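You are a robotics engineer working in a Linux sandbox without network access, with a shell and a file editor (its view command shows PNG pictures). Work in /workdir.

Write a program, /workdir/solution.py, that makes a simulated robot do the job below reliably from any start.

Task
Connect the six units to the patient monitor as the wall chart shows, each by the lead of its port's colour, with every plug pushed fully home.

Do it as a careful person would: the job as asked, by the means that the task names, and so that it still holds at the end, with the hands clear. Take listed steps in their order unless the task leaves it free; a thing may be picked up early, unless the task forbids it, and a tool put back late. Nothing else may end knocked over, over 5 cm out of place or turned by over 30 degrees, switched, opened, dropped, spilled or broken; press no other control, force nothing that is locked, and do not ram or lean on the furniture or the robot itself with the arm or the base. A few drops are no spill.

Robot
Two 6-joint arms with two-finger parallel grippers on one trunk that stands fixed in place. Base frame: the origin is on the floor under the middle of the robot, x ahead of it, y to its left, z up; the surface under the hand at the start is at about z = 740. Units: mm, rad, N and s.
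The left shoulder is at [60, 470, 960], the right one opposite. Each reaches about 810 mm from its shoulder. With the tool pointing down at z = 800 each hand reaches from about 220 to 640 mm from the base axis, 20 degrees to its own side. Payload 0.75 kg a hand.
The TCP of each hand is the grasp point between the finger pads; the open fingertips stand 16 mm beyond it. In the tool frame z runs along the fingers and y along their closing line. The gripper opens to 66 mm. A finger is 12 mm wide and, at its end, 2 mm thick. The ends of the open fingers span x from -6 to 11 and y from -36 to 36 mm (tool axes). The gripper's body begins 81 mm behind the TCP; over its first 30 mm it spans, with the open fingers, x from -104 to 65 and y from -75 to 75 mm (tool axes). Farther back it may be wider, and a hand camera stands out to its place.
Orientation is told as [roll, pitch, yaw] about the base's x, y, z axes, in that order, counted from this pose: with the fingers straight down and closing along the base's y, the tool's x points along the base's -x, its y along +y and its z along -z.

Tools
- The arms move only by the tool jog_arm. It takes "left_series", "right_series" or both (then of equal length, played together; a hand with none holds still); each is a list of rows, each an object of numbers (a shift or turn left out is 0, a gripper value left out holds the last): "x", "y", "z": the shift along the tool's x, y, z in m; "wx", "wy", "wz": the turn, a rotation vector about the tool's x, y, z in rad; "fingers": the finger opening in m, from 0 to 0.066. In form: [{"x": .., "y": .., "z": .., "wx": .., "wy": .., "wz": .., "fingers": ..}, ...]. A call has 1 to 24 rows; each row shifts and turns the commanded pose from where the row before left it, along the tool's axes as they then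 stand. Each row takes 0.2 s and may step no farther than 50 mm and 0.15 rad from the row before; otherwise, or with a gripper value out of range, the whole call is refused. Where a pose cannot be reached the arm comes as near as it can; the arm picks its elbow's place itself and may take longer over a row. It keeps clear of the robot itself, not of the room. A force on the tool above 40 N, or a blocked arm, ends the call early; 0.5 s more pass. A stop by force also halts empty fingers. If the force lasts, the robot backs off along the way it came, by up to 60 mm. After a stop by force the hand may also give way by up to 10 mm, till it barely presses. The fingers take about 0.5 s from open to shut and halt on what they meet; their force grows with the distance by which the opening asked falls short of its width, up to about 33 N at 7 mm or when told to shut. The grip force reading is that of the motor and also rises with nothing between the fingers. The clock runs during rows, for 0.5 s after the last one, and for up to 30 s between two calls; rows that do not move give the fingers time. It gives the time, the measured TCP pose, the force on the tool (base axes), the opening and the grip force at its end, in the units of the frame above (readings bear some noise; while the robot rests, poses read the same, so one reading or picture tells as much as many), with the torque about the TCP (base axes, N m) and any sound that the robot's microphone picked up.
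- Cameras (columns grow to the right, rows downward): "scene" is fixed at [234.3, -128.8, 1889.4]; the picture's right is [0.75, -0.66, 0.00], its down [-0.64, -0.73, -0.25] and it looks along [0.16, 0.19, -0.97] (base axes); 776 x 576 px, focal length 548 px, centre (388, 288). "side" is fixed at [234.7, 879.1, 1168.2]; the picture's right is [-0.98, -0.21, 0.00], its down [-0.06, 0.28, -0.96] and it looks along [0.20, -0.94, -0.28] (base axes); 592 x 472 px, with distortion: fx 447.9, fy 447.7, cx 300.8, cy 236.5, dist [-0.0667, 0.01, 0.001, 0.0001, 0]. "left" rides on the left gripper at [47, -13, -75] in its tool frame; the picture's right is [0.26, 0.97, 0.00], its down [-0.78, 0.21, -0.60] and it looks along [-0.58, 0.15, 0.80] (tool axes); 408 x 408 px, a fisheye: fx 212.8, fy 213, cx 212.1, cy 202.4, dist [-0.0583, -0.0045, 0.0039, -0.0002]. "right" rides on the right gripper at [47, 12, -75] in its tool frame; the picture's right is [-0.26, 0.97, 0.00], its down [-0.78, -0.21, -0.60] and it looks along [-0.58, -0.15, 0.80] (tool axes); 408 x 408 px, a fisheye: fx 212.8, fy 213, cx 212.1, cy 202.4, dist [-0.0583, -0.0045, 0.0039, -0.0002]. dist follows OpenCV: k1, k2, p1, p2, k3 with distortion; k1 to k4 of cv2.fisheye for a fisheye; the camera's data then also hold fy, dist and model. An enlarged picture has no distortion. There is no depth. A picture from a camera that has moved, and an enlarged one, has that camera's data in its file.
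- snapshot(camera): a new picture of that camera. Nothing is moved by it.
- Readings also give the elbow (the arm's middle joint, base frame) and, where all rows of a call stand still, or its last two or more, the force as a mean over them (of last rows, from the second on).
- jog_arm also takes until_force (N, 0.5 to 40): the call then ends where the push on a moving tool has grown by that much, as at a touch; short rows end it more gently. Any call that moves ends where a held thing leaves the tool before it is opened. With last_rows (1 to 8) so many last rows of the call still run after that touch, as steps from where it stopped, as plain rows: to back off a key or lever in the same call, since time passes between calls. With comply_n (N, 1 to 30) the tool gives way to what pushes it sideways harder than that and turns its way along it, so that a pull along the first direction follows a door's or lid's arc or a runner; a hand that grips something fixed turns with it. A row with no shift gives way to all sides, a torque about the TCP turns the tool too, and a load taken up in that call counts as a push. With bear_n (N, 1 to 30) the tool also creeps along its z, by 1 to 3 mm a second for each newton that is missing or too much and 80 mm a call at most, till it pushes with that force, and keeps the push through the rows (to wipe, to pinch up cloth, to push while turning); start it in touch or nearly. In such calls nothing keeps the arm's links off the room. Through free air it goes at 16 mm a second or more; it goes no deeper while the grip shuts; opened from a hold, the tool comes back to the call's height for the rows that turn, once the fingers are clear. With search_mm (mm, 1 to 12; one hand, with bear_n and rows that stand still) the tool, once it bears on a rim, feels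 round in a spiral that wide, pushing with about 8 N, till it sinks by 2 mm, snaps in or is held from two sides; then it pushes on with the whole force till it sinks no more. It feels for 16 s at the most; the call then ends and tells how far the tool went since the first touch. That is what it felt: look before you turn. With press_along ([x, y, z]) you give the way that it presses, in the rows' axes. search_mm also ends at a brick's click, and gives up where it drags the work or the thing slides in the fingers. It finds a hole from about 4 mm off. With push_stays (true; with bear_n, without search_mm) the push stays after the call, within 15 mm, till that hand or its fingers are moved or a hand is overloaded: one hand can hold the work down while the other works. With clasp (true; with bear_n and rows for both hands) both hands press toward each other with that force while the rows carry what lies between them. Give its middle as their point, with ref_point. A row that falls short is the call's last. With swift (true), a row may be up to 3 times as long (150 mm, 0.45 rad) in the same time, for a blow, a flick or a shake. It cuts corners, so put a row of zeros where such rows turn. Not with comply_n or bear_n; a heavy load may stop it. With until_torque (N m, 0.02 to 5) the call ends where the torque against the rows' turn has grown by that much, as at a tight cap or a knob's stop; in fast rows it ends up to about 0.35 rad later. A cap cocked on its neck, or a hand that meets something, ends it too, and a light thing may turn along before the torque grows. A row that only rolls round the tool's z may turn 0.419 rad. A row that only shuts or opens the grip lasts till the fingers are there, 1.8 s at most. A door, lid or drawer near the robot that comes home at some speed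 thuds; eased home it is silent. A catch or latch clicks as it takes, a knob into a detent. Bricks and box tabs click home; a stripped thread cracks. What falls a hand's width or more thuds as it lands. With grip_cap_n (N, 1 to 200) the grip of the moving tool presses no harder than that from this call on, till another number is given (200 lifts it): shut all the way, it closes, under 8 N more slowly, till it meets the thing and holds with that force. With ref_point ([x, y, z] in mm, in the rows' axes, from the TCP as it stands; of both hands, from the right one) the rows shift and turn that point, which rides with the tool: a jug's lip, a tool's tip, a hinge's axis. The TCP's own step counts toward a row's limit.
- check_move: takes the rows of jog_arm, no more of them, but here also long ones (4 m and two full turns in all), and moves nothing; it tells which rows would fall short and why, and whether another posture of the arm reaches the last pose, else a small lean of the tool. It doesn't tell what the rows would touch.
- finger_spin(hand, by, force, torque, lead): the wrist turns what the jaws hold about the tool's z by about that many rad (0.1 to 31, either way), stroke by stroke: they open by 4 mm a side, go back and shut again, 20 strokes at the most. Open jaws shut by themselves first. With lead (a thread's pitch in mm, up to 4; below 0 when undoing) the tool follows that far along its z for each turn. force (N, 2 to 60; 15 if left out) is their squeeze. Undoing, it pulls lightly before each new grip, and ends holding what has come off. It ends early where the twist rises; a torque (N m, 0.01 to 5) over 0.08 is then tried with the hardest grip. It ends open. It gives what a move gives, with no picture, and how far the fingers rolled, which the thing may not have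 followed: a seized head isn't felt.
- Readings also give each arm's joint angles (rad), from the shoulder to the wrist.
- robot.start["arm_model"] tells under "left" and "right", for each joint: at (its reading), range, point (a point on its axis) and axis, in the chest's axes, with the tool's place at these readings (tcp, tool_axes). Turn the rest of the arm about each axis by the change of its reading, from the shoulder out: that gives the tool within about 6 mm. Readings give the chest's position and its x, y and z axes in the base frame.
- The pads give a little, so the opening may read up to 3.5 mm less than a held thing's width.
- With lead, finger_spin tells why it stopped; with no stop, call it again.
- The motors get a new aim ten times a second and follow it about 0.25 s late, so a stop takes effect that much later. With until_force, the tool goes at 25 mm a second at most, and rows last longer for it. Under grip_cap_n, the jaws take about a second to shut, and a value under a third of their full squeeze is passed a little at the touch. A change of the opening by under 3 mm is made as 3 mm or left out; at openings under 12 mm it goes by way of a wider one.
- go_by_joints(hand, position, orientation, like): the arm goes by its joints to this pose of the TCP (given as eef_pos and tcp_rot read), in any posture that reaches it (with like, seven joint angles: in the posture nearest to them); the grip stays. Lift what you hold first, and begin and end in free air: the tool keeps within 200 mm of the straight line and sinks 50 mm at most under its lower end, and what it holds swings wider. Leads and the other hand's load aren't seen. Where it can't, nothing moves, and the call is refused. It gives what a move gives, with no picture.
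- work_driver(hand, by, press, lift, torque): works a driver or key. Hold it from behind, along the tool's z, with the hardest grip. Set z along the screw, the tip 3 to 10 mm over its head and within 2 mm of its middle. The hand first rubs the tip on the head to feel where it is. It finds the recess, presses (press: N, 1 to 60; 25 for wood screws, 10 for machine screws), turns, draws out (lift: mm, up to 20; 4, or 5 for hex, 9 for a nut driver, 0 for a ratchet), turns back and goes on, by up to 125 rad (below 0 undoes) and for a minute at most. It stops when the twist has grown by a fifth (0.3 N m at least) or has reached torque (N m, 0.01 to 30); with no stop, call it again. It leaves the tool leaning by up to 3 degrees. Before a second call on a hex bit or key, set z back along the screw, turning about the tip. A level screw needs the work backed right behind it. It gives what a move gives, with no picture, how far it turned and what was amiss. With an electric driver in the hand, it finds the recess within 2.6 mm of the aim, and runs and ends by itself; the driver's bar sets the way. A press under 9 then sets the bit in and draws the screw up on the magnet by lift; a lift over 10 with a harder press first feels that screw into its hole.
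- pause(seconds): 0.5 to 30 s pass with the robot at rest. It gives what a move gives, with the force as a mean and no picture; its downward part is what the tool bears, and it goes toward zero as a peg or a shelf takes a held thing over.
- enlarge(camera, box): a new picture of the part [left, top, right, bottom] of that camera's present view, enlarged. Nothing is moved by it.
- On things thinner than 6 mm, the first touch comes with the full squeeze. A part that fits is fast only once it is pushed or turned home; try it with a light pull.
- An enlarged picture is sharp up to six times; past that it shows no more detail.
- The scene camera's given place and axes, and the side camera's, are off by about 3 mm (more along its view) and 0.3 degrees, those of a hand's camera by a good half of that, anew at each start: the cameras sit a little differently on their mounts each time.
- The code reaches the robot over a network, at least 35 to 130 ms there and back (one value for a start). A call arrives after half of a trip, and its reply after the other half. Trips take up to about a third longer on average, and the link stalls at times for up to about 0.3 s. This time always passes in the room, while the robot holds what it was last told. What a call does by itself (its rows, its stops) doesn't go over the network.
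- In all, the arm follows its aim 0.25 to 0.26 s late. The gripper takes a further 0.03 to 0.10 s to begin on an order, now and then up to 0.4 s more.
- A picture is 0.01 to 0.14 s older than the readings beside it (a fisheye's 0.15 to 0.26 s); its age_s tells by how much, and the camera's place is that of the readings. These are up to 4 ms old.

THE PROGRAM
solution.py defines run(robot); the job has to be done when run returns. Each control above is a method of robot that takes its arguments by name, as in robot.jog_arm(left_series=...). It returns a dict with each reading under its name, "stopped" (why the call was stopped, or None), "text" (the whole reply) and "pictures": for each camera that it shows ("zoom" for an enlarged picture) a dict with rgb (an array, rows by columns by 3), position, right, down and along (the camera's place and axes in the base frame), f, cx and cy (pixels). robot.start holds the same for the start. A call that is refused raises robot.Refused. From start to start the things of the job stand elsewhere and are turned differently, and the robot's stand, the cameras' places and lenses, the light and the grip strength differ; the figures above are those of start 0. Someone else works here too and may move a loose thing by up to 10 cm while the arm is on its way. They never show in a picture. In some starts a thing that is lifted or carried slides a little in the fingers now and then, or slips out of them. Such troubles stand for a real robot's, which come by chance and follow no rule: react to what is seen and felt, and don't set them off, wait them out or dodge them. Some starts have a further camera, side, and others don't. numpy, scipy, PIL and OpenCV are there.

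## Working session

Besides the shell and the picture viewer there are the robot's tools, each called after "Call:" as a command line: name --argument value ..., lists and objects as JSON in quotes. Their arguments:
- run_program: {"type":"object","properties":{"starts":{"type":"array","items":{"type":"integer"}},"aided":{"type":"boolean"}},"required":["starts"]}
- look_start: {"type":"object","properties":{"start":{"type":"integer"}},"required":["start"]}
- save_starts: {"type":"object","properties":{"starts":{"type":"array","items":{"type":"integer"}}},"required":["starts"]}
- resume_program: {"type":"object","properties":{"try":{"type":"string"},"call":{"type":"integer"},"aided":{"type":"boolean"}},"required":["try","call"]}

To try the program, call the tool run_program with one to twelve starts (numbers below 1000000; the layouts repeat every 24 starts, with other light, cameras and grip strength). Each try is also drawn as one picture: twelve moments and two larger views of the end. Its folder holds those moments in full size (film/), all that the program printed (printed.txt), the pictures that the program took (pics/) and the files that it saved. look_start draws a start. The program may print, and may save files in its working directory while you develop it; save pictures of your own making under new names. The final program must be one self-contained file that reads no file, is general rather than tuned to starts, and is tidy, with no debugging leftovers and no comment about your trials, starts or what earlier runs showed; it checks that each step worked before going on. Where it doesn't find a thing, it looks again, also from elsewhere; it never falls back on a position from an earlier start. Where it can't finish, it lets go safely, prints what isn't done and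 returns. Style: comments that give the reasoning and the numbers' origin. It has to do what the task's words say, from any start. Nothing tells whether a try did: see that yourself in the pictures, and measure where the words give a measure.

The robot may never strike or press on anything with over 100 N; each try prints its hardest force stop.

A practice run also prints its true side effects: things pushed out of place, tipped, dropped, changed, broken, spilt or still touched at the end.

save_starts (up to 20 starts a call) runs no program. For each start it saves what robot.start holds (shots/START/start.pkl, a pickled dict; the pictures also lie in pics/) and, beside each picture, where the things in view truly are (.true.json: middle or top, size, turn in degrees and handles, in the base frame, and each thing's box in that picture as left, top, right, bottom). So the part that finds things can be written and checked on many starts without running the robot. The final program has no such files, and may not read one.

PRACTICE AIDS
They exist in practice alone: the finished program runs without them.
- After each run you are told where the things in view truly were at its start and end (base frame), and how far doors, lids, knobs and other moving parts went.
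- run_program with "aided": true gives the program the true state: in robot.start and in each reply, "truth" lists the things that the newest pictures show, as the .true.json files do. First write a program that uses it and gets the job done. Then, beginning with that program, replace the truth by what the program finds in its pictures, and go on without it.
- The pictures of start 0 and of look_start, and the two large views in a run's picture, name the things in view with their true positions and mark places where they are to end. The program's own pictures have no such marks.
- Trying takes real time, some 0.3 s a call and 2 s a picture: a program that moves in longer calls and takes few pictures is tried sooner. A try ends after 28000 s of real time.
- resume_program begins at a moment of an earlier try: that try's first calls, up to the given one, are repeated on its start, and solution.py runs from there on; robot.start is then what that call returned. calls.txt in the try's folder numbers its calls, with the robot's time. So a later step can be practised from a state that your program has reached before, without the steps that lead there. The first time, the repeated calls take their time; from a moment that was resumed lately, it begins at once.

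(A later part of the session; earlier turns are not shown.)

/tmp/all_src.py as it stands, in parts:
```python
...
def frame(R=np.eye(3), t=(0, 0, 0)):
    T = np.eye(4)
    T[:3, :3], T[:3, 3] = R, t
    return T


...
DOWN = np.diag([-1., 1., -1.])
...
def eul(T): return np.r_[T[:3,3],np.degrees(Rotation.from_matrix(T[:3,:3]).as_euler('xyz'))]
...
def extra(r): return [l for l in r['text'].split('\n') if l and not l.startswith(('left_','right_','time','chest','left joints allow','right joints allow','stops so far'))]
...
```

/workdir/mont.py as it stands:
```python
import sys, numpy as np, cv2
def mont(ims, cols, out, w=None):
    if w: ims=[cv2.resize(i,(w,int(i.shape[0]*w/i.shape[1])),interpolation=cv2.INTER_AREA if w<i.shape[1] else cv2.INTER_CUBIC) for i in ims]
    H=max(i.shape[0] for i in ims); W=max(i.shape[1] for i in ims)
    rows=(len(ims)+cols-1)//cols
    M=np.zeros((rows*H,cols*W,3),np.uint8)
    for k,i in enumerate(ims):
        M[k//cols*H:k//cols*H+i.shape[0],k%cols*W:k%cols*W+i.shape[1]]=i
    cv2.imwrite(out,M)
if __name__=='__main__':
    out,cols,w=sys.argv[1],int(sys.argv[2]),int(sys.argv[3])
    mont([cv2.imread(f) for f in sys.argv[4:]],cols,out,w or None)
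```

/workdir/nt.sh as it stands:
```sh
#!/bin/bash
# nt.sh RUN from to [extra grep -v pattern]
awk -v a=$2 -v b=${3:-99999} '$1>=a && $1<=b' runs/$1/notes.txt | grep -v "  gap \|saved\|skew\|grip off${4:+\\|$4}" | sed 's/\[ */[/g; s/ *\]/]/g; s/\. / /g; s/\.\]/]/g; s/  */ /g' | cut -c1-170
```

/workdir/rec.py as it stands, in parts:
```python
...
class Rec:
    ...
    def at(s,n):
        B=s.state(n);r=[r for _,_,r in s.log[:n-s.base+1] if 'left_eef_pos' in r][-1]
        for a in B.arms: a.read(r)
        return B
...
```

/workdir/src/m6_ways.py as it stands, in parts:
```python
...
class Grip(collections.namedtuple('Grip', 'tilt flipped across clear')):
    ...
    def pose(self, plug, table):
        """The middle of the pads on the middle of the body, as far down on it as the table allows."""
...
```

```bash
cd /workdir
cp -r src src_039; ./nt.sh 039_start33 100 520 "  fit\|push\| port " | head -120
```

```text
110 backed monitor [-0.1 3.4 -0.8]
112 slack black 20
124 backed black [21.21 8.08 -3.75] slack 2
126 slack orange 1
126 slack green -1
126 slack yellow 21
138 backed yellow [21.49 -2.61 -1.57] slack 1
140 slack red 18
149 backed red [19.01 -4.76 -2.98] slack 0
151 slack blue 6
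151 harm {'yel>ora': 2.0, 'red>yel': 3.5, 'red>blu': 2.0, 'red>ora': 1.2, 'blu>yel': 2.0, 'blu>ora': 2.0, 'gre>bla': 2.0}
151 ORDER ('orange', 'yellow', 'blue', 'red', 'black', 'green')
158 ROUND orange orange [420 -16 746 -2 -1 -65] right [0 0 0 4] [432 -75 -65] pivot
160 standoff 104 0.98 [0.8 0 1.3 1.7 1 0.4] [421 -17 747 -0 0 -64]
160 beside 0.35
162 near 102 0.98 [0.2 0.1 0.5 0.3 -0.7 0] [421 -17.2 747.7 -0 -0.2 -64.2]
165 shut 16.8 of 18.0 4
171 pivoted 17.7 3.5 [0 -0.4 -0.3 0.1 -0.1 0.1]
175 in hand 110 0.97 [1.4 -0.2 3.5 1.2 -11.1 -0.4] 16.8
177 in hand 112 0.98 [-0.3 0.1 0.3 -0.6 0.5 -0] 16.8
202 HOME orange orange [35.5 0.6 0.8] roll 0
227 WAY orange monitor [423 -25 745 -59 -14 82] right [45 0 59 1] 
230 standoff 40 0.50 [7 2.6 2.4 83.3 15.4 19.6] [421 -17 746 22 10 79]
230 TROUBLE the orange plug is no longer where it was
238 WAY orange monitor [423 -25 746 -47 -9 78] right [45 0 47 1] 
241 standoff 62 0.49 [5.8 5.1 -4 96.4 13.1 3.4] [424 -18 740 50 3 70]
241 TROUBLE the orange plug is no longer where it was
258 TUG orange [423 -25 746 -47 -9 78] [409 -78 746 0 0 70] right [20 0 0 2] [400 -141 746 0 0 70]
267 cable 0.9
276 WAY orange monitor [400 -41 745 -2 2 90] right [45 0 0 1] 
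279 standoff 94 0.99 [1.5 -0.4 2.3 0.4 -0.3 -0.2] [400 -39 748 -1 2 90]
279 beside 0.98
281 near 81 1.00 [-1 -0.1 1.2 -0.4 1.9 -0.3] [400.2 -40.5 749.2 -1.7 4 89.5]
284 shut 16.8 of 18.0 5.0
288 in hand 106 0.95 [-0.1 -0.2 -0.3 0.2 0.3 0.6] 16.8
309 HOME orange monitor [29.6 0.5 0.2] roll 0
319 ROUND yellow yellow [279 6 744 -1 11 106] left [0 0 12 4] [303 72 86] pivot
321 standoff 73 1.00 [0.3 -1.4 1.9 0.7 -11.1 -2.1] [280 7 746 -1 -0 104]
321 ROUND yellow yellow [280 7 746 -1 -0 104] left [0 0 12 4] [284 8 84] pivot
323 standoff 95 0.99 [-0.6 0 0.5 1.6 0.7 0.3] [280 7 747 1 1 104]
323 beside 0.13
325 near 144 1.00 [0.3 -0.1 0.1 -0.5 -1.1 -0.2] [280 7 747 0.5 -0.4 104.1]
327 shut 17.0 of 19.8 4
334 pivoted 17.9 3.3 [0.4 -0.3 0.4 -0.2 -0.2 0]
338 in hand 104 0.92 [1.4 -0.3 0.6 0 -0.3 0.3] 16.8
357 HOME yellow yellow [30.8 0.5 -0.7] roll 0
363 WAY yellow monitor [323 17 746 -1 -1 106] right [45 0 0 1] 
367 standoff 88 0.92 [0.9 -0.3 0.8 1.7 -0.2 -0.4] [323 18 747 0 -1 106]
367 beside 0.95
369 near 75 0.87 [-0.6 -0.2 0.6 -0.3 0.7 -0.2] [323.3 17 747.3 0.1 -0.2 105.7]
372 shut 17.0 of 18.0 5.0
376 in hand 98 0.88 [2.6 -0.2 0.3 0.7 2.1 1.7] 17.0
395 HOME yellow monitor [30 1.7 0.8] roll 0
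399 TROUBLE the right arm was stopped: stopped in row 3 (right hand): the force on the tool passed its limit at 40 N (the readings are from after the stop); the commanded
401 TROUBLE the right arm was stopped: stopped in row 4 (right hand): the force on the tool passed its limit at 40 N (the readings are from after the stop); the commanded
418 TUG blue [334 -79 746 0 0 110] [338 -30 746 0 0 110] right [20 0 0 2] [390 21 746 0 0 110]
428 cable 2.5
446 backed blue [8.41 -7.73 -2.05] slack 3
458 ROUND blue monitor [355 169 741 94 3 93] left [20 0 -79 4] [396 116 73] 
460 standoff 93 0.98 [1.5 6.8 -2.2 -4 0.8 2.2] [353 171 748 90 1 93]
460 beside 0.12
462 near 134 1.00 [-0.4 0.9 0 0.2 -0 0.5] [353.2 170.6 749.1 90.2 0.2 93.2]
465 shut 12.9 of 16.5 4
472 TROUBLE the left arm was stopped: stopped in row 4 (left hand): the force on the tool passed its limit at 40 N (the readings are from after the stop); the commanded p
477 TROUBLE the left arm was stopped: stopped in row 3 (left hand): the force on the tool passed its limit at 40 N (the readings are from after the stop); the commanded p
479 TROUBLE the left arm was stopped: stopped in row 6 (left hand): the force on the tool passed its limit at 40 N (the readings are from after the stop); the commanded p
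517 ROUND blue monitor [395 60 743 -86 -1 -147] right [-25 0 86 4] [469 -170 -67] pivot
```

```bash
cd /workdir && cat src/m2_vision.py
```

```text
from m1_geom import *

# ---------------------------------------------------------------- pictures
# A finger as two convex pieces in the tool frame, y counted outward from its pad.
FINGER = (np.array([[0, 0, 15], [10, 0, 15.5], [0, 2, 15], [10, 2, 15.5], [-21, 6, -54], [20, 5.5, -37],
                    [23, 20, -38], [-15, 20, -54], [20, 7, -60]]),
          np.array([[x, y, z] for y in (6.5, 34)
                    for x, z in ((20, -37), (28, -43), (32, -54), (28, -81), (-20, -81), (-20, -56))]))
FINGER_PLANES = [ConvexHull(piece).equations for piece in FINGER]
# Hue of each lead in degrees, and how far light and camera may shift it.
HUE = {'red': (4, 11), 'orange': (24, 10), 'yellow': (48, 12), 'green': (125, 35), 'blue': (219, 22)}
WHITE = np.array([1.03, 1, .95])  # the tint of the monitor's face that these hues go with


def camera_pose(picture):
    axes = np.c_[picture['right'], picture['down'], picture['along']]
    return frame(Rotation.from_matrix(axes).as_matrix(), picture['position'])


class View:
    """A hand camera's picture, placed by the arm's joints and calibration rather than by the given pose."""

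    def __init__(self, picture, arm):
        self.arm, self.readings, self.opening = arm, arm.readings.copy(), arm.opening
        self.rgb = np.float32(np.minimum(picture['rgb'] * arm.gains, 255 * arm.gains.min()))  # glare stays white
        self.size = np.array(self.rgb.shape[1::-1])
        self.f = np.array([picture['f'], picture.get('fy', picture['f'])])
        self.c = np.array([picture['cx'], picture['cy']])
        self.k = picture['dist'] if picture.get('model') == 'fisheye' else None
        self.place()

    def place(self):
        self.tool = forward(self.arm.hand, self.readings + self.arm.offsets)
        self.pose = self.tool @ self.arm.mount
        self.eye = self.pose[:3, 3]

    def bend(self, angle):
        return np.polyval([*self.k[::-1], 1], np.minimum(angle, 1.4) ** 2)

    def project(self, P):
        X = (P - self.eye) @ self.pose[:3, :3]
        if self.k is None:
            return X[..., :2] / np.maximum(X[..., 2:], 1e-3) * self.f + self.c
        angle = np.arctan2(norm(X[..., :2]), X[..., 2])
        return unit(X[..., :2]) * (angle * self.bend(angle))[..., None] * self.f + self.c

    def rays(self, uv):
        m = (uv - self.c) / self.f
        z = np.ones_like(m[..., :1])
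        if self.k is not None:
            angle = radius = norm(m)[..., None]
            for _ in range(6):
                angle = radius / self.bend(angle)
            m, z = unit(m) * np.sin(angle), np.cos(angle)
        return unit(np.concatenate([m, z], -1)) @ self.pose[:3, :3].T

    def on_level(self, uv, z):
        d = self.rays(uv)
        return self.eye + d * (z - self.eye[2]) / np.minimum(d[..., 2:], -1e-3)

    def inside(self, uv, margin=0):
        """Within the picture and within the lens's circle, which ends 1 rad off the axis."""
        radius = norm((uv - self.c) / self.f)
        return ((uv >= margin) & (uv <= self.size - 1 - margin)).all(-1) & (radius < (1.5 if self.k is None else .93))

    def behind_fingers(self, uv, margin=2.5):
        d = self.rays(uv) @ self.tool[:3, :3]
        hit = np.zeros(d.shape[:-1], bool)
        for side, planes in itertools.product((-1, 1), FINGER_PLANES):
            eye = self.arm.mount[:3, 3] * [1, side, 1] - [0, self.opening / 2, 0]
            rate = (d * [1, side, 1]) @ planes[:, :3].T
            t = (margin - planes[:, :3] @ eye - planes[:, 3]) / np.where(np.abs(rate) < 1e-9, 1e-9, rate)
            hit |= np.where(rate < 0, t, 0).max(-1) < np.where(rate > 0, t, 1e9).min(-1)
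        return hit

    def sample(self, uv, image):
        flat = np.clip(uv, -9, 9999).astype(np.float32).reshape(-1, uv.shape[-2], 2)
        values = np.concatenate([cv2.remap(image, part, None, cv2.INTER_LINEAR, borderMode=cv2.BORDER_REPLICATE)
                                 for part in np.array_split(flat, len(flat) // 30000 + 1)])
        return values.reshape(uv.shape[:-1] + image.shape[2:])

    def balance(self, P, share):
        """Takes a share of the camera's colour cast out of this and all later views; P are mostly white points."""
        uv = self.project(P)
        whites = self.sample(uv, self.rgb)[self.inside(uv) & ~self.behind_fingers(uv)]
        if len(whites) > len(P) / 2:
            cast = (np.median(whites, 0) + 1) / WHITE
            change = (cast.mean() / cast) ** share
            self.arm.gains, self.rgb = self.arm.gains * change, self.rgb * np.float32(change)

    def cover(self, P, colour, black=.5):
        """How far each point is seen in a lead's colour. Against the table, which fills most views, black is half as
        bright; a glossy top two thirds."""
        rgb = self.sample(self.project(P), self.rgb)
        if colour == 'black':
            return ramp(rgb.max(-1) / np.percentile(self.rgb.max(-1), 70), black, black - .15) * pale(rgb)
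        return likeness(rgb, colour)

    def clutter(self, P, own=None):
        """How far any lead covers each point. The own lead, which is about to move, counts less, and a point out of
        sight counts a little."""
        uv = self.project(P)
        covered = np.max([self.cover(P, colour) * (.3 if colour == own else 1) for colour in COLOURS], 0)
        return np.where(self.inside(uv) & ~self.behind_fingers(uv), covered, .05)


def ramp(x, low, high):
    return np.clip((x - low) / (high - low), 0, 1)


def likeness(rgb, colour):
    hsv = cv2.cvtColor(np.ascontiguousarray(rgb, np.float32).reshape(-1, 1, 3), cv2.COLOR_RGB2HSV).reshape(rgb.shape)
    hue, width = HUE[colour]
    off = np.abs((hsv[..., 0] - hue + 180) % 360 - 180) / width
    saturation = hsv[..., 1] * hsv[..., 2] / (hsv[..., 2] + 12)  # grain makes dark pixels look saturated
    least = .38 if colour in ('orange', 'yellow') else .25       # the table is a pale tint of these two
    return ramp(off, 1.3, .7) * ramp(saturation, least, least + .18)


def pale(rgb):
    return ramp(np.ptp(rgb, axis=-1) / (rgb.max(-1) + 10), .35, .25)


def darker(a, b):
    return ramp(np.log((b.mean(-1) + 8) / (a.mean(-1) + 8)), 0, .45)


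def dark_edge(inner, outer):
    return darker(inner, outer) * pale(outer)


def plate_edge(colour):
    if colour == 'black':  # the other plates are dark too, but their channels differ by over 0.3 of the face's white
        return lambda inner, outer: dark_edge(inner, outer) * ramp(np.ptp(inner, axis=-1) / (outer.mean(-1) + 5), .25, .16)
    return lambda inner, outer: (ramp(likeness(inner, colour) - likeness(outer, colour), 0, 1) * pale(outer)
                                 * (outer.mean(-1) > inner.min(-1)))


def plug_edge(colour, faint=False):
    """With faint, any step in brightness counts in part: a held plug is seen against plates of its own colour and
    pads that mirror it, and a black one's glossy top is lighter than the screen."""
    def score(inner, outer):
        step = .6 * ramp(norm(np.log((inner + 20) / (outer + 20))), .05, .25) if faint else 0
        if colour == 'black':
            clear = np.maximum(darker(inner, outer), 1 - pale(outer))
            return np.maximum(clear, step) * pale(inner) * ramp(inner.mean(-1), 150, 110)
        own = likeness(inner, colour)
        return np.maximum(own - likeness(outer, colour), step * own)
    return score


# ---------------------------------------------------------------- outlines
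# An outline is an array of edge points, each with its place, its direction and the way out of the thing.
def stretch(a, b, out, n):
    a, b = np.array(a, float), np.array(b, float)
    s = (np.arange(n)[:, None] + .5) / n
    return np.hstack([a + s * (b - a), np.tile(unit(b - a), (n, 1)), np.tile(out, (n, 1))])


def rectangle(y, z, width, height, corner, n=16):
    a, b = width / 2, height / 2
    return np.vstack([stretch([0, y - a + corner, z + s * b], [0, y + a - corner, z + s * b], [0, 0, s], n)
                      for s in (-1, 1)] +
                     [stretch([0, y + s * a, z - b + corner], [0, y + s * a, z + b - corner], [0, s, 0], n)
                      for s in (-1, 1)])


def circle(middle, axis, radius, step):
    angles, across = np.arange(0, 2 * np.pi, step / radius)[:, None], unit(np.cross(axis, [.1, 1, .2]))
    out = np.cos(angles) * across + np.sin(angles) * np.cross(axis, across)
    return np.hstack([middle + radius * out, np.cross(axis, out), out])


def crosses_box(eye, P, centre, half):
    """How far along the sight lines from eye (0) through P (1) they enter a box; inf where they miss it."""
    d = P - eye
    d = np.where(np.abs(d) < 1e-9, 1e-9, d)
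    a, b = (np.subtract(centre, half) - eye) / d, (np.add(centre, half) - eye) / d
    enter, leave = np.minimum(a, b).max(-1), np.maximum(a, b).min(-1)
    return np.where((enter < leave) & (leave > 0), enter, np.inf)


def body_outline(eye, grazing, rounding=2., step=.8):
    """The silhouette of a plug's body, without the edges of faces that are seen at under grazing rad."""
    parts, inner, e = [], BODY - rounding, np.eye(3)
    for i, sj, sk, side in itertools.product(range(3), (-1, 1), (-1, 1), (-1, 1)):
        j, k = (i + 1) % 3, (i + 2) % 3
        middle = sj * inner[j] * e[j] + sk * inner[k] * e[k]
        v = (eye - middle) * (1 - e[i])
        c = min(rounding / norm(v), 1)
        n = c * unit(v) + side * np.sqrt(1 - c * c) * np.cross(e[i], unit(v))
        facing = max(sj * (eye - middle)[j], sk * (eye - middle)[k]) - rounding
        if n[j] * sj > 0 and n[k] * sk > 0 and facing > grazing * norm(eye - middle):
            parts.append(stretch(middle + rounding * n - inner[i] * e[i], middle + rounding * n + inner[i] * e[i],
                                 n, int(2 * inner[i] / step)))
    for corner in itertools.product((-1, 1), repeat=3):
        ring = circle(inner * corner, unit(eye - inner * corner), rounding, step)
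        parts.append(ring[(ring[:, 6:] * corner > 0).all(1)])
    return np.vstack(parts)


def relief_outline(eye, wide=4.5, narrow=2.8):
    v = eye * [0, 1, 1]
    c = (wide + (wide - narrow) / RELIEF * (eye[0] + BODY[0])) / norm(v)
    if abs(c) >= 1:
        return np.zeros((0, 9))
    normals = [c * unit(v) + s * np.sqrt(1 - c * c) * np.cross([1, 0, 0], unit(v)) for s in (-1, 1)]
    return np.vstack([stretch(wide * n - [BODY[0], 0, 0], narrow * n - [BODY[0] + RELIEF, 0, 0], n, 14)
                      for n in normals])


def plug_model(colour, held=False, grazing=.156):
    """Glossy faces mirror the background where they are seen at under 9 degrees, which shifts their edges.
    A held plug is seen from behind, so its cone lies before the body, and is near enough to show against it."""
    def parts(eye):
        body, relief = body_outline(eye, grazing), relief_outline(eye)
        body = body[crosses_box(eye, body[:, :3], [-22, 0, 0], [8, 3.5, 3.5]) == np.inf]
        if held:
            foot = circle([-BODY[0], 0, 0], [1, 0, 0], 4.5, .8)
            relief = np.vstack([relief[::2], foot[foot[:, 6:] @ unit(eye * [0, 1, 1]) > 0]])
        else:
            relief = relief[crosses_box(eye, relief[:, :3], [0, 0, 0], BODY + .3) == np.inf]
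        return [(np.vstack([body, relief]), plug_edge(colour, held))]
    return parts


def device_model(name):
    """A unit shows its plate; the monitor six plates with round corners, and its screen above them."""
    if name == 'monitor':
        parts = [(rectangle(y, 0, *PLATE, 4.5), plate_edge(colour)) for colour, y in ROW.items()]
        parts.append((rectangle(0, 104.2, 216, 111.8, 6, 30), dark_edge))
    else:
        parts = [(rectangle(0, 0, *PLATE, 1.5, 24), plate_edge(name))]
    return lambda eye: parts


def find_edges(view, T, outline, score, reach):
    """Looks up to reach pixels across an outline for the best edge; gives it to a fraction of a pixel."""
    P = apply(T, outline[:, :3])
    uv = view.project(P)
    tangent = unit(view.project(P + .1 * outline[:, 3:6] @ T[:3, :3].T) - uv)
    normal = tangent[:, ::-1] * [1, -1]
    normal *= np.sign(((view.project(P + .1 * outline[:, 6:] @ T[:3, :3].T) - uv) * normal).sum(1))[:, None]
    gap = 3  # pixels from an edge to where its blur has ended
    s = np.arange(-reach - gap, reach + gap + 1)
    at = uv[:, None] + s[:, None] * normal[:, None]
    rgb = sum(view.sample(at + k * tangent[:, None], view.rgb) for k in (-1.5, 0, 1.5)) / 3
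    inner, outer = rgb[:, :-2 * gap], rgb[:, 2 * gap:]
    good = score(inner, outer) * view.inside(at[:, gap:-gap], gap)
    steep = norm(rgb[:, gap + 1:1 - gap] - rgb[:, gap - 1:-gap - 1]) / (norm(outer - inner) + 5)
    best = (good * np.minimum(steep, 1) * np.exp(-.5 * (s[gap:-gap] / reach) ** 2)).argmax(1)
    i = np.arange(len(outline))
    window = rgb[i[:, None], best[:, None] + np.arange(2 * gap + 1)]
    contrast = window[:, :1] - window[:, -1:]
    covered = ((window - window[:, -1:]) * contrast).sum(-1) / ((contrast ** 2).sum(-1) + 1e-6)
    where = s[best] + np.clip(covered, -.2, 1.2).sum(1) - .5
    return uv + where[:, None] * normal, normal, (good[i, best] > .3) & (steep[i, best] > .25)


class Fit:
    """A thing's pose from its edges in one view, starting from the belief (T, cov).

    info and pull hold what the picture alone says: the cost of a nudge d is d.info.d / 2 - pull.d.
    share is the part of the edge points in sight that were found where the pose puts them.
    """

    def __init__(self, view, T, cov, model, hidden=None, held=False):
        self.view, self.pose, self.hits, self.share = view, T, 0, 0.
        self.info, self.pull = np.zeros((6, 6)), np.zeros(6)
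        prior, reach, rounds = np.linalg.inv(cov), None, 0
        while rounds < 2:
            parts = [part for part in model(apply(inv(self.pose), view.eye)) if len(part[0])]
            if not parts:
                return
            P = np.vstack([outline[:, :3] for outline, _ in parts])
            uv = view.project(apply(self.pose, P))
            seen = view.inside(uv, 3) & (held | ~view.behind_fingers(uv))
            if hidden:
                seen &= ~hidden(view, apply(self.pose, P))
            if seen.sum() < 8:
                return
            if reach is None:
                J = self.slopes(P[seen])[1]
                reach = np.clip(2 * np.median(np.sqrt(np.einsum('nai,ij,naj->n', J, cov, J))), 3, 45)
            found = [find_edges(view, self.pose, outline, score, round(reach)) for outline, score in parts]
            edges, normals, good = (np.concatenate(column) for column in zip(*found))
            good &= seen
            scale = max(.6, reach / 5)
            for _ in range(4):
                at, J = self.slopes(P[good])
                miss, J = ((at - edges[good]) * normals[good]).sum(1), np.einsum('na,nai->ni', normals[good], J)
                weights = .36 / (scale ** 2 + miss ** 2)  # a point counts as good to a pixel; far ones fade out
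                self.info, self.pull = J.T * weights @ J, -J.T * weights @ miss
                step = np.linalg.solve(self.info + prior, self.pull - prior @ offset(T, self.pose))
                self.pose, self.pull = nudge(self.pose, step), self.pull - self.info @ step
            rounds += reach <= 3
            reach = max(3, .6 * reach)
        self.hits = int((np.abs(miss) < max(1., .25 * view.f[0] / norm(view.eye - T[:3, 3]))).sum())
        self.share = self.hits / seen.sum()
        self.debug = (P, edges, normals, good, seen)  # DEV

    def slopes(self, P):
        at = [self.view.project(apply(nudge(self.pose, d), P)) for d in np.vstack([np.zeros(6), 1e-4 * np.eye(6)])]
        return at[0], np.stack([(a - at[0]) / 1e-4 for a in at[1:]], -1)

    def evidence(self):
        """info and pull, weakened by what the calibration leaves open of the camera's own place."""
        blur = np.linalg.inv(np.eye(6) + self.info @ camera_doubt(self.view, self.pose))
        return blur @ self.info, blur @ self.pull


def camera_doubt(view, T):
    """The calibrated tool pose is good to 0.5 mm and 0.12 degrees: the same doubt for a thing at T."""
    A = adjoint(inv(T) @ view.tool)
    return A @ spread(.5, .5, .5, .002, .002, .002) @ A.T


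def find_row(view, height):
    """The monitor's rough pose from the row of plates, even where the camera is degrees off; or None."""
    spots = {}
    for colour in HUE:
        mask = (likeness(view.rgb, colour) > .5).astype(np.uint8)
        outlines = cv2.findContours(mask, cv2.RETR_EXTERNAL, cv2.CHAIN_APPROX_SIMPLE)[0]
        cv2.drawContours(mask, [o for o in outlines if cv2.contourArea(o) > .6 * cv2.contourArea(cv2.convexHull(o))],
                         -1, 1, -1)
        count, _, stats, centres = cv2.connectedComponentsWithStats(cv2.erode(mask, np.ones((4, 4))))
        if count > 1:
            spots[colour] = view.on_level(centres[1:][np.argsort(-stats[1:, 4])[:12]], height)
    best, pose = 3., None  # four plates in line are needed
    for a, b in itertools.combinations(spots, 2):
        for p, q in itertools.product(spots[a], spots[b]):
            step = (p - q) / (ROW[a] - ROW[b])
            scale = norm(step)
            if .6 < scale < 1.6 and step[1] > .6 * scale:
                centre = p - ROW[a] * step
                score = sum(max(0, 1 - (norm(spots[c] - centre - ROW[c] * step).min() / (10 * scale)) ** 2)
                            for c in spots)
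                if score > best:
                    best, pose = score, upright(view.eye + (centre - view.eye) / scale, np.arctan2(-step[0], step[1]))
    return pose


def find_plate(view, T, colour, xs, ys, other):
    """The place on a level grid in the frame T that looks most like a plate, bar the colour's other port; or None."""
    places = np.stack(np.meshgrid(xs, ys, [0]), -1).reshape(-1, 3)
    uv = view.project(apply(T, places))
    places = places[view.inside(uv, 10) & ~view.behind_fingers(uv, 0) & (norm(apply(inv(other) @ T, places)) > 50)]
    if not len(places):
        return None
    outline = rectangle(0, 0, *PLATE, 1.5, 3)
    inner, outer = (view.sample(view.project(apply(T, places[:, None] + outline[:, :3] + step * outline[:, 6:])),
                                view.rgb) for step in (-4, 4))
    score = plate_edge(colour)(inner, outer).mean(1)
    return along(T, *places[score.argmax()]) if score.max() > .4 else None


# Shapes as seen from above: where the colour has to be, zones where it has to lack, the room that one find takes up,
# and how many finds are wanted. A plug's colour fills its body and cone, and lacks at its tip, at its sides and beside
# the cone.
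PLUG_SHAPE = (np.vstack([lattice((-9, -3, 3, 9), (-4, 4)), [[-19, 0], [-25, 0]]]),
              [lattice([25], (-6, 0, 6)), lattice((-28, -22), (-12, 12))] + [lattice((-8, 0, 8), [y]) for y in (-18, 18)],
              [30, 14, 1], 5)
CABLE_SHAPE = lattice(np.r_[-12:13:4], [0]), [lattice((-9, 0, 9), [y]) for y in (-7.5, 7.5)], [12, 6, 1], 40


def find_shapes(view, shape, colour, middle, half, hidden):
    """Rough poses of a shape in a level square round a point, likeliest first."""
    inner, bare, room, count = shape
    cells = np.arange(-half, half, 1.5)
    P = middle + np.stack(np.meshgrid(cells, cells, [0], indexing='ij'), -1).reshape(len(cells), -1, 3)
    uv = view.project(P)
    rgb, seen = view.sample(uv, view.rgb), view.inside(uv)
    seen[seen] = ~view.behind_fingers(uv[seen], 1) & ~hidden(view, P[seen])
    if colour == 'black':
        # Colourless and, where it is glossy, still a third darker than the brightest surface within 45 mm (the table).
        table = cv2.dilate(cv2.erode(rgb.max(-1), np.ones((11, 11))), np.ones((71, 71))) + 5
        mask = ramp(rgb.max(-1) / table, .75, .5) * ramp(np.ptp(rgb, axis=-1) / table, .16, .1)
    else:
        mask = likeness(rgb, colour)
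    # Shadows, edges and the floor are dark as well, so a black plug must be seen to have the table all round it.
    filled, covered = (cv2.blur(np.float32(np.where(seen, mask, unseen)), (3, 3)) for unseen in (0, colour == 'black'))
    headings, scores = np.radians(np.r_[0:360:10]), []
    for heading in headings:
        def mean(image, zone):
            steps = np.round(zone @ turn([0, 0, heading])[:2, :2].T / 1.5).astype(int)
            return sum(np.roll(image, -step, (0, 1)) for step in steps) / len(zone)
        around = [mean(covered, zone) for zone in bare]
        scores.append(mean(filled, inner) - np.mean(around, 0) - .3 * np.max(around, 0) * (colour == 'black'))
    best, guesses = np.max(scores, 0) * (np.abs(P - middle).max(-1) < half - 15), []
    while best.max() > .5 and len(guesses) < count:
        i, j = np.unravel_index(best.argmax(), best.shape)
        guesses.append(upright(P[i, j], headings[np.argmax([score[i, j] for score in scores])]))
        best[(np.abs(apply(inv(guesses[-1]), P)) < room).all(-1)] = 0
    return guesses


def match_plug(view, model, poses, shifts, tolerance):
    """Tries a plug's whole silhouette in each pose with each shift; gives the best poses first.

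    An edge counts within tolerance mm. How well each place shows one is tabled for 16 directions beforehand.
    """
    middle, score = poses[0][:3, 3], model(view.eye)[0][1]
    gap = max(2., tolerance * view.f[0] / norm(view.eye - middle))
    count = int(2 * (norm(shifts).max() + 30) / tolerance)
    grid = view.project(middle) + gap / 2 * np.stack(np.meshgrid(*[np.arange(-count, count + 1)] * 2), -1)
    smooth, angles = cv2.GaussianBlur(view.rgb, None, gap / 4), np.arange(16) * np.pi / 8
    table = np.array([score(view.sample(grid - step, smooth), view.sample(grid + step, smooth))
                      for step in gap * np.c_[np.cos(angles), np.sin(angles)]], np.float32)
    centres = np.float32((view.project(middle + shifts) - grid[0, 0]) * 2 / gap + .5)
    scales = np.float32(norm(view.eye - middle) / norm(view.eye - middle - shifts))
    ranked = []
    for T in poses:
        outline = model(apply(inv(T), view.eye))[0][0][::2]
        uv, ahead, out = (view.project(apply(T, outline[:, :3] + d)) for d in (0, outline[:, 3:6], outline[:, 6:]))
        normal = (ahead - uv)[:, ::-1] * [1, -1]
        normal *= np.sign((normal * (out - uv)).sum(1))[:, None]
        cells = centres[:, None] + scales[:, None, None] * np.float32((uv - view.project(middle)) * 2 / gap)
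        u, v = np.clip(cells, 0, 2 * count).astype(int).transpose(2, 0, 1)
        direction = np.round(np.arctan2(normal[:, 1], normal[:, 0]) * 8 / np.pi).astype(int)
        scores = (table[direction, v, u] - .3) @ norm(normal)  # long edges count more, missing ones against
        ranked.append((scores.max(), shifted(T, shifts[scores.argmax()])))
    return [T for _, T in sorted(ranked, key=lambda pair: -pair[0])]


def fit_loose(view, colour, guess, hidden):
    """A loose plug near a guess. Most lie flat, but a twisted cable rolls its plug, and may hold it in the air."""
    doubt = spread(2.5, 2.5, 1.5, .05, .05, .1)
    fit = Fit(view, guess, doubt, plug_model(colour), hidden)
    if fit.share > .93:
        return fit
    poses = [frame(Rotation.from_euler('xyz', angles + [0, 0, yaw_of(guess)]).as_matrix(), guess[:3, 3])
             for angles in np.radians(lattice(range(-75, 91, 15), range(-20, 21, 10), range(-21, 22, 7)))]
    sight = view.eye - guess[:3, 3]
    shifts = lattice(np.r_[-9:10:1.5], np.r_[-9:10:1.5], (-4, 5, 14)) @ [*view.pose[:3, :2].T, sight / sight[2]]
    fits = [Fit(view, T, spread(1.5, 1.5, 3, .1, .1, .06), plug_model(colour), hidden)
            for T in match_plug(view, plug_model(colour, grazing=-1), poses, shifts, 1.3)[:6]]
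    # A cable that passes its tip can make a plug look the other way round.
    flat = [fit, Fit(view, fit.pose @ upright([0, 0, 0], np.pi), doubt, plug_model(colour), hidden)]
    for other in flat + fits:  # a cable's edges can pass for a plug's, but it does not fill them
        inside = apply(other.pose, lattice(np.r_[-10:11:4], (-6, -2, 2, 6), (-4, 0, 4)))
        seen = ~view.behind_fingers(view.project(inside), 0) & ~hidden(view, inside)
        other.share *= ramp(((view.cover(inside, colour, .8) > .2) & seen).sum() / max(1, seen.sum()), .4, .7)
    return max(flat + fits, key=lambda other: other.share + .06 * (other in flat))


def fit_held(view, colour, held):
    """A held plug: it may have slid along the pads, and the cable's pull pitches it between them."""
    T, pads = view.tool @ held, view.tool[:3, 1]
    poses = [frame(turn(angle * pads) @ T[:3, :3], T[:3, 3]) for angle in np.radians(np.r_[-60:61:2])]
    shifts = lattice(np.r_[-12:13:1.5], (-.5, 0, .5), np.r_[-9:9.1:.5]) @ [T[:3, 0], pads, np.cross(T[:3, 0], pads)]
    fits = [Fit(view, T, spread(1.5, .5, .7, .025, .035, .01), plug_model(colour, True), held=True)
            for T in match_plug(view, plug_model(colour, True, -1), poses, shifts, .5)[:3]]
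    return max(fits, key=lambda fit: fit.hits)


def fit_seated(view, colour, seat):
    """A plug in its port, anywhere between home and nearly out."""
    shifts = lattice(np.r_[2:-TIP[colour]:-.5], (-.7, 0, .7), [0]) @ seat[:3, :3].T
    poses = [rolled(seat, angle) for angle in np.radians(np.r_[-90:90:10] if colour in ROUND else [0])]
    return Fit(view, match_plug(view, plug_model(colour, True, -1), poses, shifts, 1.)[0],
               spread(1.5, .5, .1, .05, .005, .01), plug_model(colour, True))
```

```bash
cd /workdir && cat rec.py pv.py; sed -n 390,420p runs/039_start33/calls.txt | cut -c1-200; ls runs/039_start33 runs/039_start33/film | head -70
```

```text
"""offline access to a run: Rec(run).view(call) / .state(call) with the classes of src/"""
import sys,pickle,glob,re,copy,cv2,numpy as np
from mont import mont
src=''.join(re.sub(r'^from (\w+) import \*\n+','',open(f).read(),flags=re.M)+'\n' for f in sorted(glob.glob('/workdir/src/m*.py'))+['/workdir/exp/log.py'])
open('/tmp/all_src.py','w').write(src);exec(compile(src,'/tmp/all_src.py','exec'))
def note(*a): pass
class U(pickle.Unpickler):
    def persistent_load(s,p): return globals().get(p,Trouble)
class Rec:
    def __init__(s,run):
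        s.dir=f'/workdir/runs/{run}';s.log=pickle.load(open(s.dir+'/log.pkl','rb'))
        m=re.search(r'restored (\S+)/state_(\d+)',open(s.dir+'/printed.txt').read());s.base=int(m.group(2)) if m else 0
        s.states={int(f.split('_')[-1][:-4]):f for f in glob.glob(s.dir+'/state_*.pkl')}
        if m: s.states.setdefault(s.base,f'/workdir/runs/{m.group(1)}/state_{s.base}.pkl')
        s.notes=[l.rstrip('\n') for l in open(s.dir+'/notes.txt')]
    def calls(s,pattern): return [int(l.split()[0]) for l in s.notes if re.search(pattern,l)]
    def state(s,n): return U(open(s.states[max([k for k in s.states if k<=n] or [min(s.states)])],'rb')).load()
    def colour(s,n): return [l.split()[2] for l in s.notes if re.match(r'\d+ (WAY|ROUND)',l) and int(l.split()[0])<=n][-1]
    def at(s,n):
        B=s.state(n);r=[r for _,_,r in s.log[:n-s.base+1] if 'left_eef_pos' in r][-1]
        for a in B.arms: a.read(r)
        return B
    def picture(s,n):
        p=dict(list(s.log[n-s.base][2]['pictures'].values())[0])
        if p['rgb'] is None:
            fs=sorted(glob.glob(s.dir+'/pics/*.png'),key=lambda f:int(f.split('/')[-1].split('_')[0]))
            after=sum(len(r.get('pictures',{})) for _,_,r in s.log[n-s.base:]);p['rgb']=cv2.imread(fs[-after])[:,:,::-1]
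        if p['rgb'].ndim<3: p['rgb']=cv2.imdecode(p['rgb'],1)
        return p
    def view(s,n,B=None):
        B=B or s.at(n);return View(s.picture(n),B.arms[s.log[n-s.base][1]['camera']=='right'])
def draw(view,fit=None,text='',w=408,gamma=.7,P=None):
    im=(255*np.clip(view.rgb[:,:,::-1]/220,0,1)**gamma).astype(np.uint8);k=w/im.shape[1];im=cv2.resize(im,None,fx=k,fy=k,interpolation=cv2.INTER_CUBIC)
    dot=lambda p,c:cv2.circle(im,tuple(np.clip((np.array(p)+.5)*k*8-4,-9999,99999).astype(int).tolist()),int(8*max(1,k*.7)),c,-1,cv2.LINE_AA,3)
    if fit is not None and hasattr(fit,'debug'):
        Q,edges,normals,good,seen=fit.debug
        for p,e,n,g,s in zip(view.project(apply(fit.pose,Q)),edges,normals,good,seen):
            dot(p,(255,128,0) if not s else (0,255,0) if g and abs((p-e)@n)<1.5 else (255,0,255))
    for p in [] if P is None else view.project(P): dot(p,(255,255,0))
    im=im[::-1,::-1].copy();cv2.putText(im,text,(4,16),0,.5,(0,0,0),3);cv2.putText(im,text,(4,16),0,.5,(0,255,255),1);return im
"""pv.py cols width RUN:[calls] ...: the pictures taken at (or last before) these calls"""
from rec import *
ims=[]
for a in sys.argv[3:]:
    run,cs=a.split(':');R=Rec(run);have=[i+R.base for i,(n,k,r) in enumerate(R.log) if n in('snapshot','enlarge') and k['camera'] in SHOULDER]
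    for c in eval(cs):
        for n in ([h for h in have if c[0]<=h<=c[1]] if isinstance(c,tuple) else [max(h for h in have if h<=c)]):
            ims.append(draw(R.view(n),None,'%s %d'%(run[4:],n),int(sys.argv[2])))
mont(ims,int(sys.argv[1]),'v/a.png')
390 605.1 s go_by_joints
391 605.9 s go_by_joints
392 606.7 s go_by_joints
393 607.5 s go_by_joints
394 608.3 s go_by_joints
395 609.1 s go_by_joints
396 610.0 s go_by_joints
397 612.2 s jog_arm
398 614.2 s jog_arm
399 615.4 s jog_arm
400 616.2 s go_by_joints
401 617.6 s jog_arm
402 618.4 s go_by_joints
403 622.2 s jog_arm
404 625.4 s jog_arm
405 627.8 s jog_arm
406 627.9 s snapshot
407 627.9 s enlarge
408 628.1 s enlarge
409 630.3 s jog_arm
410 630.4 s snapshot
411 630.4 s enlarge
412 630.7 s enlarge
413 633.6 s jog_arm
414 633.6 s snapshot
415 633.7 s enlarge
416 633.8 s enlarge
417 635.7 s jog_arm
418 635.7 s snapshot
419 638.4 s jog_arm
420 642.2 s jog_arm
runs/039_start33:
calls.txt
film
film.png
log.pkl
notes.txt
pics
printed.txt
solution.py
state_151.key
state_151.pkl
state_182.key
state_182.pkl
state_205.key
state_205.pkl
state_231.key
state_231.pkl
state_242.key
state_242.pkl
state_273.key
state_273.pkl
state_289.key
state_289.pkl
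state_312.key
state_312.pkl
state_339.key
state_339.pkl
state_360.key
state_360.pkl
state_377.key
state_377.pkl
state_398.key
state_398.pkl
state_400.key
state_400.pkl
state_402.key
state_402.pkl
state_434.key
state_434.pkl
state_471.key
state_471.pkl
state_476.key
state_476.pkl
state_478.key
state_478.pkl
state_480.key
state_480.pkl
state_54.key
state_54.pkl

runs/039_start33/film:
00_0s.png
01_29s.png
02_75s.png
03_102s.png
04_155s.png
05_192s.png
06_268s.png
07_336s.png
08_470s.png
09_585s.png
10_759s.png
11_834s.png
```

```bash
cd /workdir && cat > tr.py <<'E'
"""tr.py RUN from to : true tool poses and texts by call"""
from rec import *
R=Rec(sys.argv[1])
for n in range(int(sys.argv[2]),int(sys.argv[3])+1):
    name,k,r=R.log[n-R.base]
    if 'left_eef_pos' not in r: continue
    B=R.at(n);h=k.get('hand') or ('left' if 'left_series' in k else 'right');a=B.arms[h=='right']
    print(n,name[:3],h[0],len(k.get(h+'_series',[])),eul(a.pose@frame(DOWN)).round().astype(int).tolist(),a.force.round().astype(int).tolist(),a.opening,[t[:110] for t in extra(r)])
E
OMP_NUM_THREADS=1 python3 tr.py 039_start33 394 405; OMP_NUM_THREADS=1 python3 pv.py 4 400 "039_start33:[363,377,406,410,414,418,435,447]"
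```

```text
394 go_ r 0 [485, 54, 796, -1, -47, 10] [-14, -5, 0] 16.8 []
395 go_ r 0 [488, 55, 796, -1, -48, 10] [-20, -13, 0] 16.8 ['heard: snap']
396 go_ r 0 [489, 54, 796, -1, -48, 10] [-1, -5, -2] 16.8 []
397 jog r 4 [489, 54, 796, -1, -48, 10] [1, 1, -1] 27.8 []
398 jog r 7 [469, 50, 828, -2, -47, 11] [9, 16, -9] 27.8 []
399 jog r 16 [463, 50, 825, -2, -46, 13] [-5, -10, 0] 27.8 ['stopped in row 3 (right hand): the force on the tool passed its limit at 40 N (the readings are from after the']
400 go_ r 0 [463, 50, 825, -2, -46, 13] [-2, -5, -1] 27.8 []
401 jog r 16 [439, 44, 822, -13, -48, 28] [-2, -7, -1] 27.8 ['stopped in row 4 (right hand): the force on the tool passed its limit at 40 N (the readings are from after the']
402 go_ r 0 [438, 45, 822, -13, -48, 28] [0, -3, -1] 27.8 []
403 jog r 16 [470, -318, 1091, -24, -32, 17] [8, 6, 2] 27.8 []
404 jog r 13 [340, -470, 1148, 0, -19, 0] [6, 0, 4] 27.8 []
405 jog l 9 [317, 287, 1009, -14, 1, -5] [1, 0, 3] 65.8 []
```

View /workdir/v/a.png

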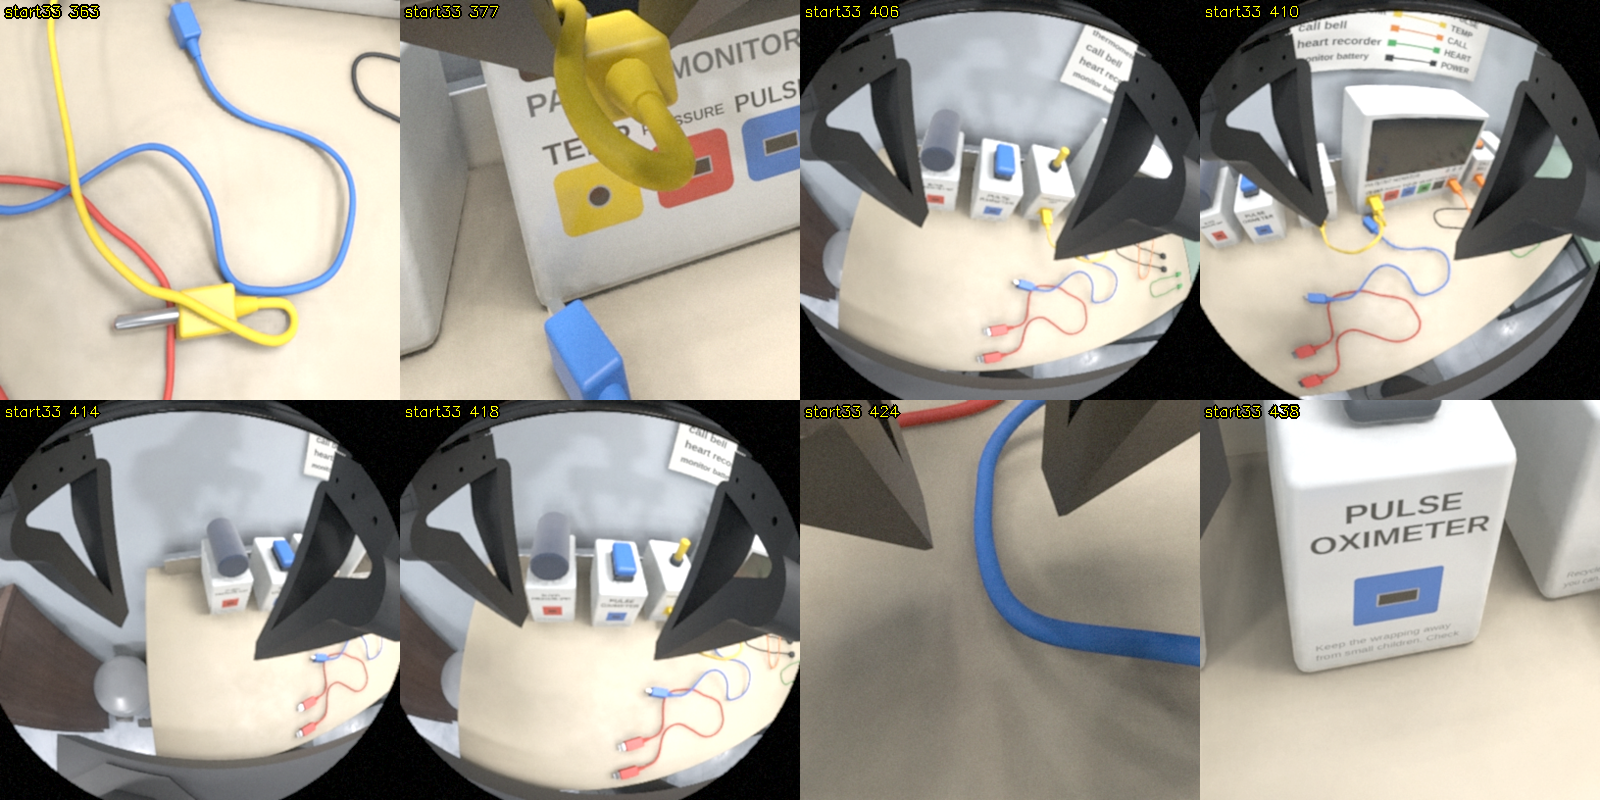

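```bash
cd /workdir && OMP_NUM_THREADS=1 python3 tr.py 039_start33 464 484; OMP_NUM_THREADS=1 python3 pv.py 4 400 "039_start33:[450,452,455,458,460,474,483,490]"
```

```text
464 go_ l 0 [356, 173, 763, 12, -20, 89] [-3, 3, 3] 26.0 []
465 jog l 4 [354, 173, 762, 12, -20, 89] [-5, 5, 3] 12.9 []
466 jog l 4 [354, 173, 779, 13, -20, 89] [3, -3, -5] 12.9 []
467 jog l 15 [395, 127, 781, -24, -19, 82] [-2, 6, -1] 12.9 []
468 jog l 4 [394, 118, 768, -25, -19, 81] [-3, 9, 2] 12.9 []
469 go_ l 0 [395, 119, 768, -24, -19, 81] [2, -2, -2] 12.9 []
470 jog l 4 [396, 119, 769, -25, -19, 81] [1, -2, -1] 27.8 []
471 jog l 7 [396, 133, 802, -24, -20, 85] [12, -5, -16] 27.8 []
472 jog l 13 [395, 163, 799, -19, -23, 72] [-2, 5, -2] 27.8 ['stopped in row 4 (left hand): the force on the tool passed its limit at 40 N (the readings are from after the ']
473 go_ l 0 [397, 163, 799, -19, -22, 73] [1, -3, -1] 27.8 []
474 go_ l 0 [397, 165, 799, -19, -23, 73] [-2, 4, -1] 27.8 []
475 jog l 4 [398, 165, 799, -19, -22, 73] [2, -1, -1] 33.8 []
476 jog l 7 [395, 175, 830, -18, -23, 75] [11, -6, -21] 33.8 []
477 jog l 13 [395, 185, 821, -17, -25, 72] [0, 5, -4] 33.8 ['stopped in row 3 (left hand): the force on the tool passed its limit at 40 N (the readings are from after the ']
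478 go_ l 0 [398, 187, 821, -17, -25, 72] [3, -3, -4] 33.8 []
479 jog l 16 [393, 185, 835, -4, -23, 59] [6, -3, -4] 33.8 ['stopped in row 6 (left hand): the force on the tool passed its limit at 40 N (the readings are from after the ']
480 go_ l 0 [395, 188, 834, -5, -23, 60] [0, 3, -6] 33.8 []
481 jog l 12 [388, 253, 904, -6, -26, 13] [11, -10, -5] 66.0 []
483 jog l 8 [323, 130, 989, -20, -10, 5] [1, -2, -13] 66.0 ['heard: pop']
```

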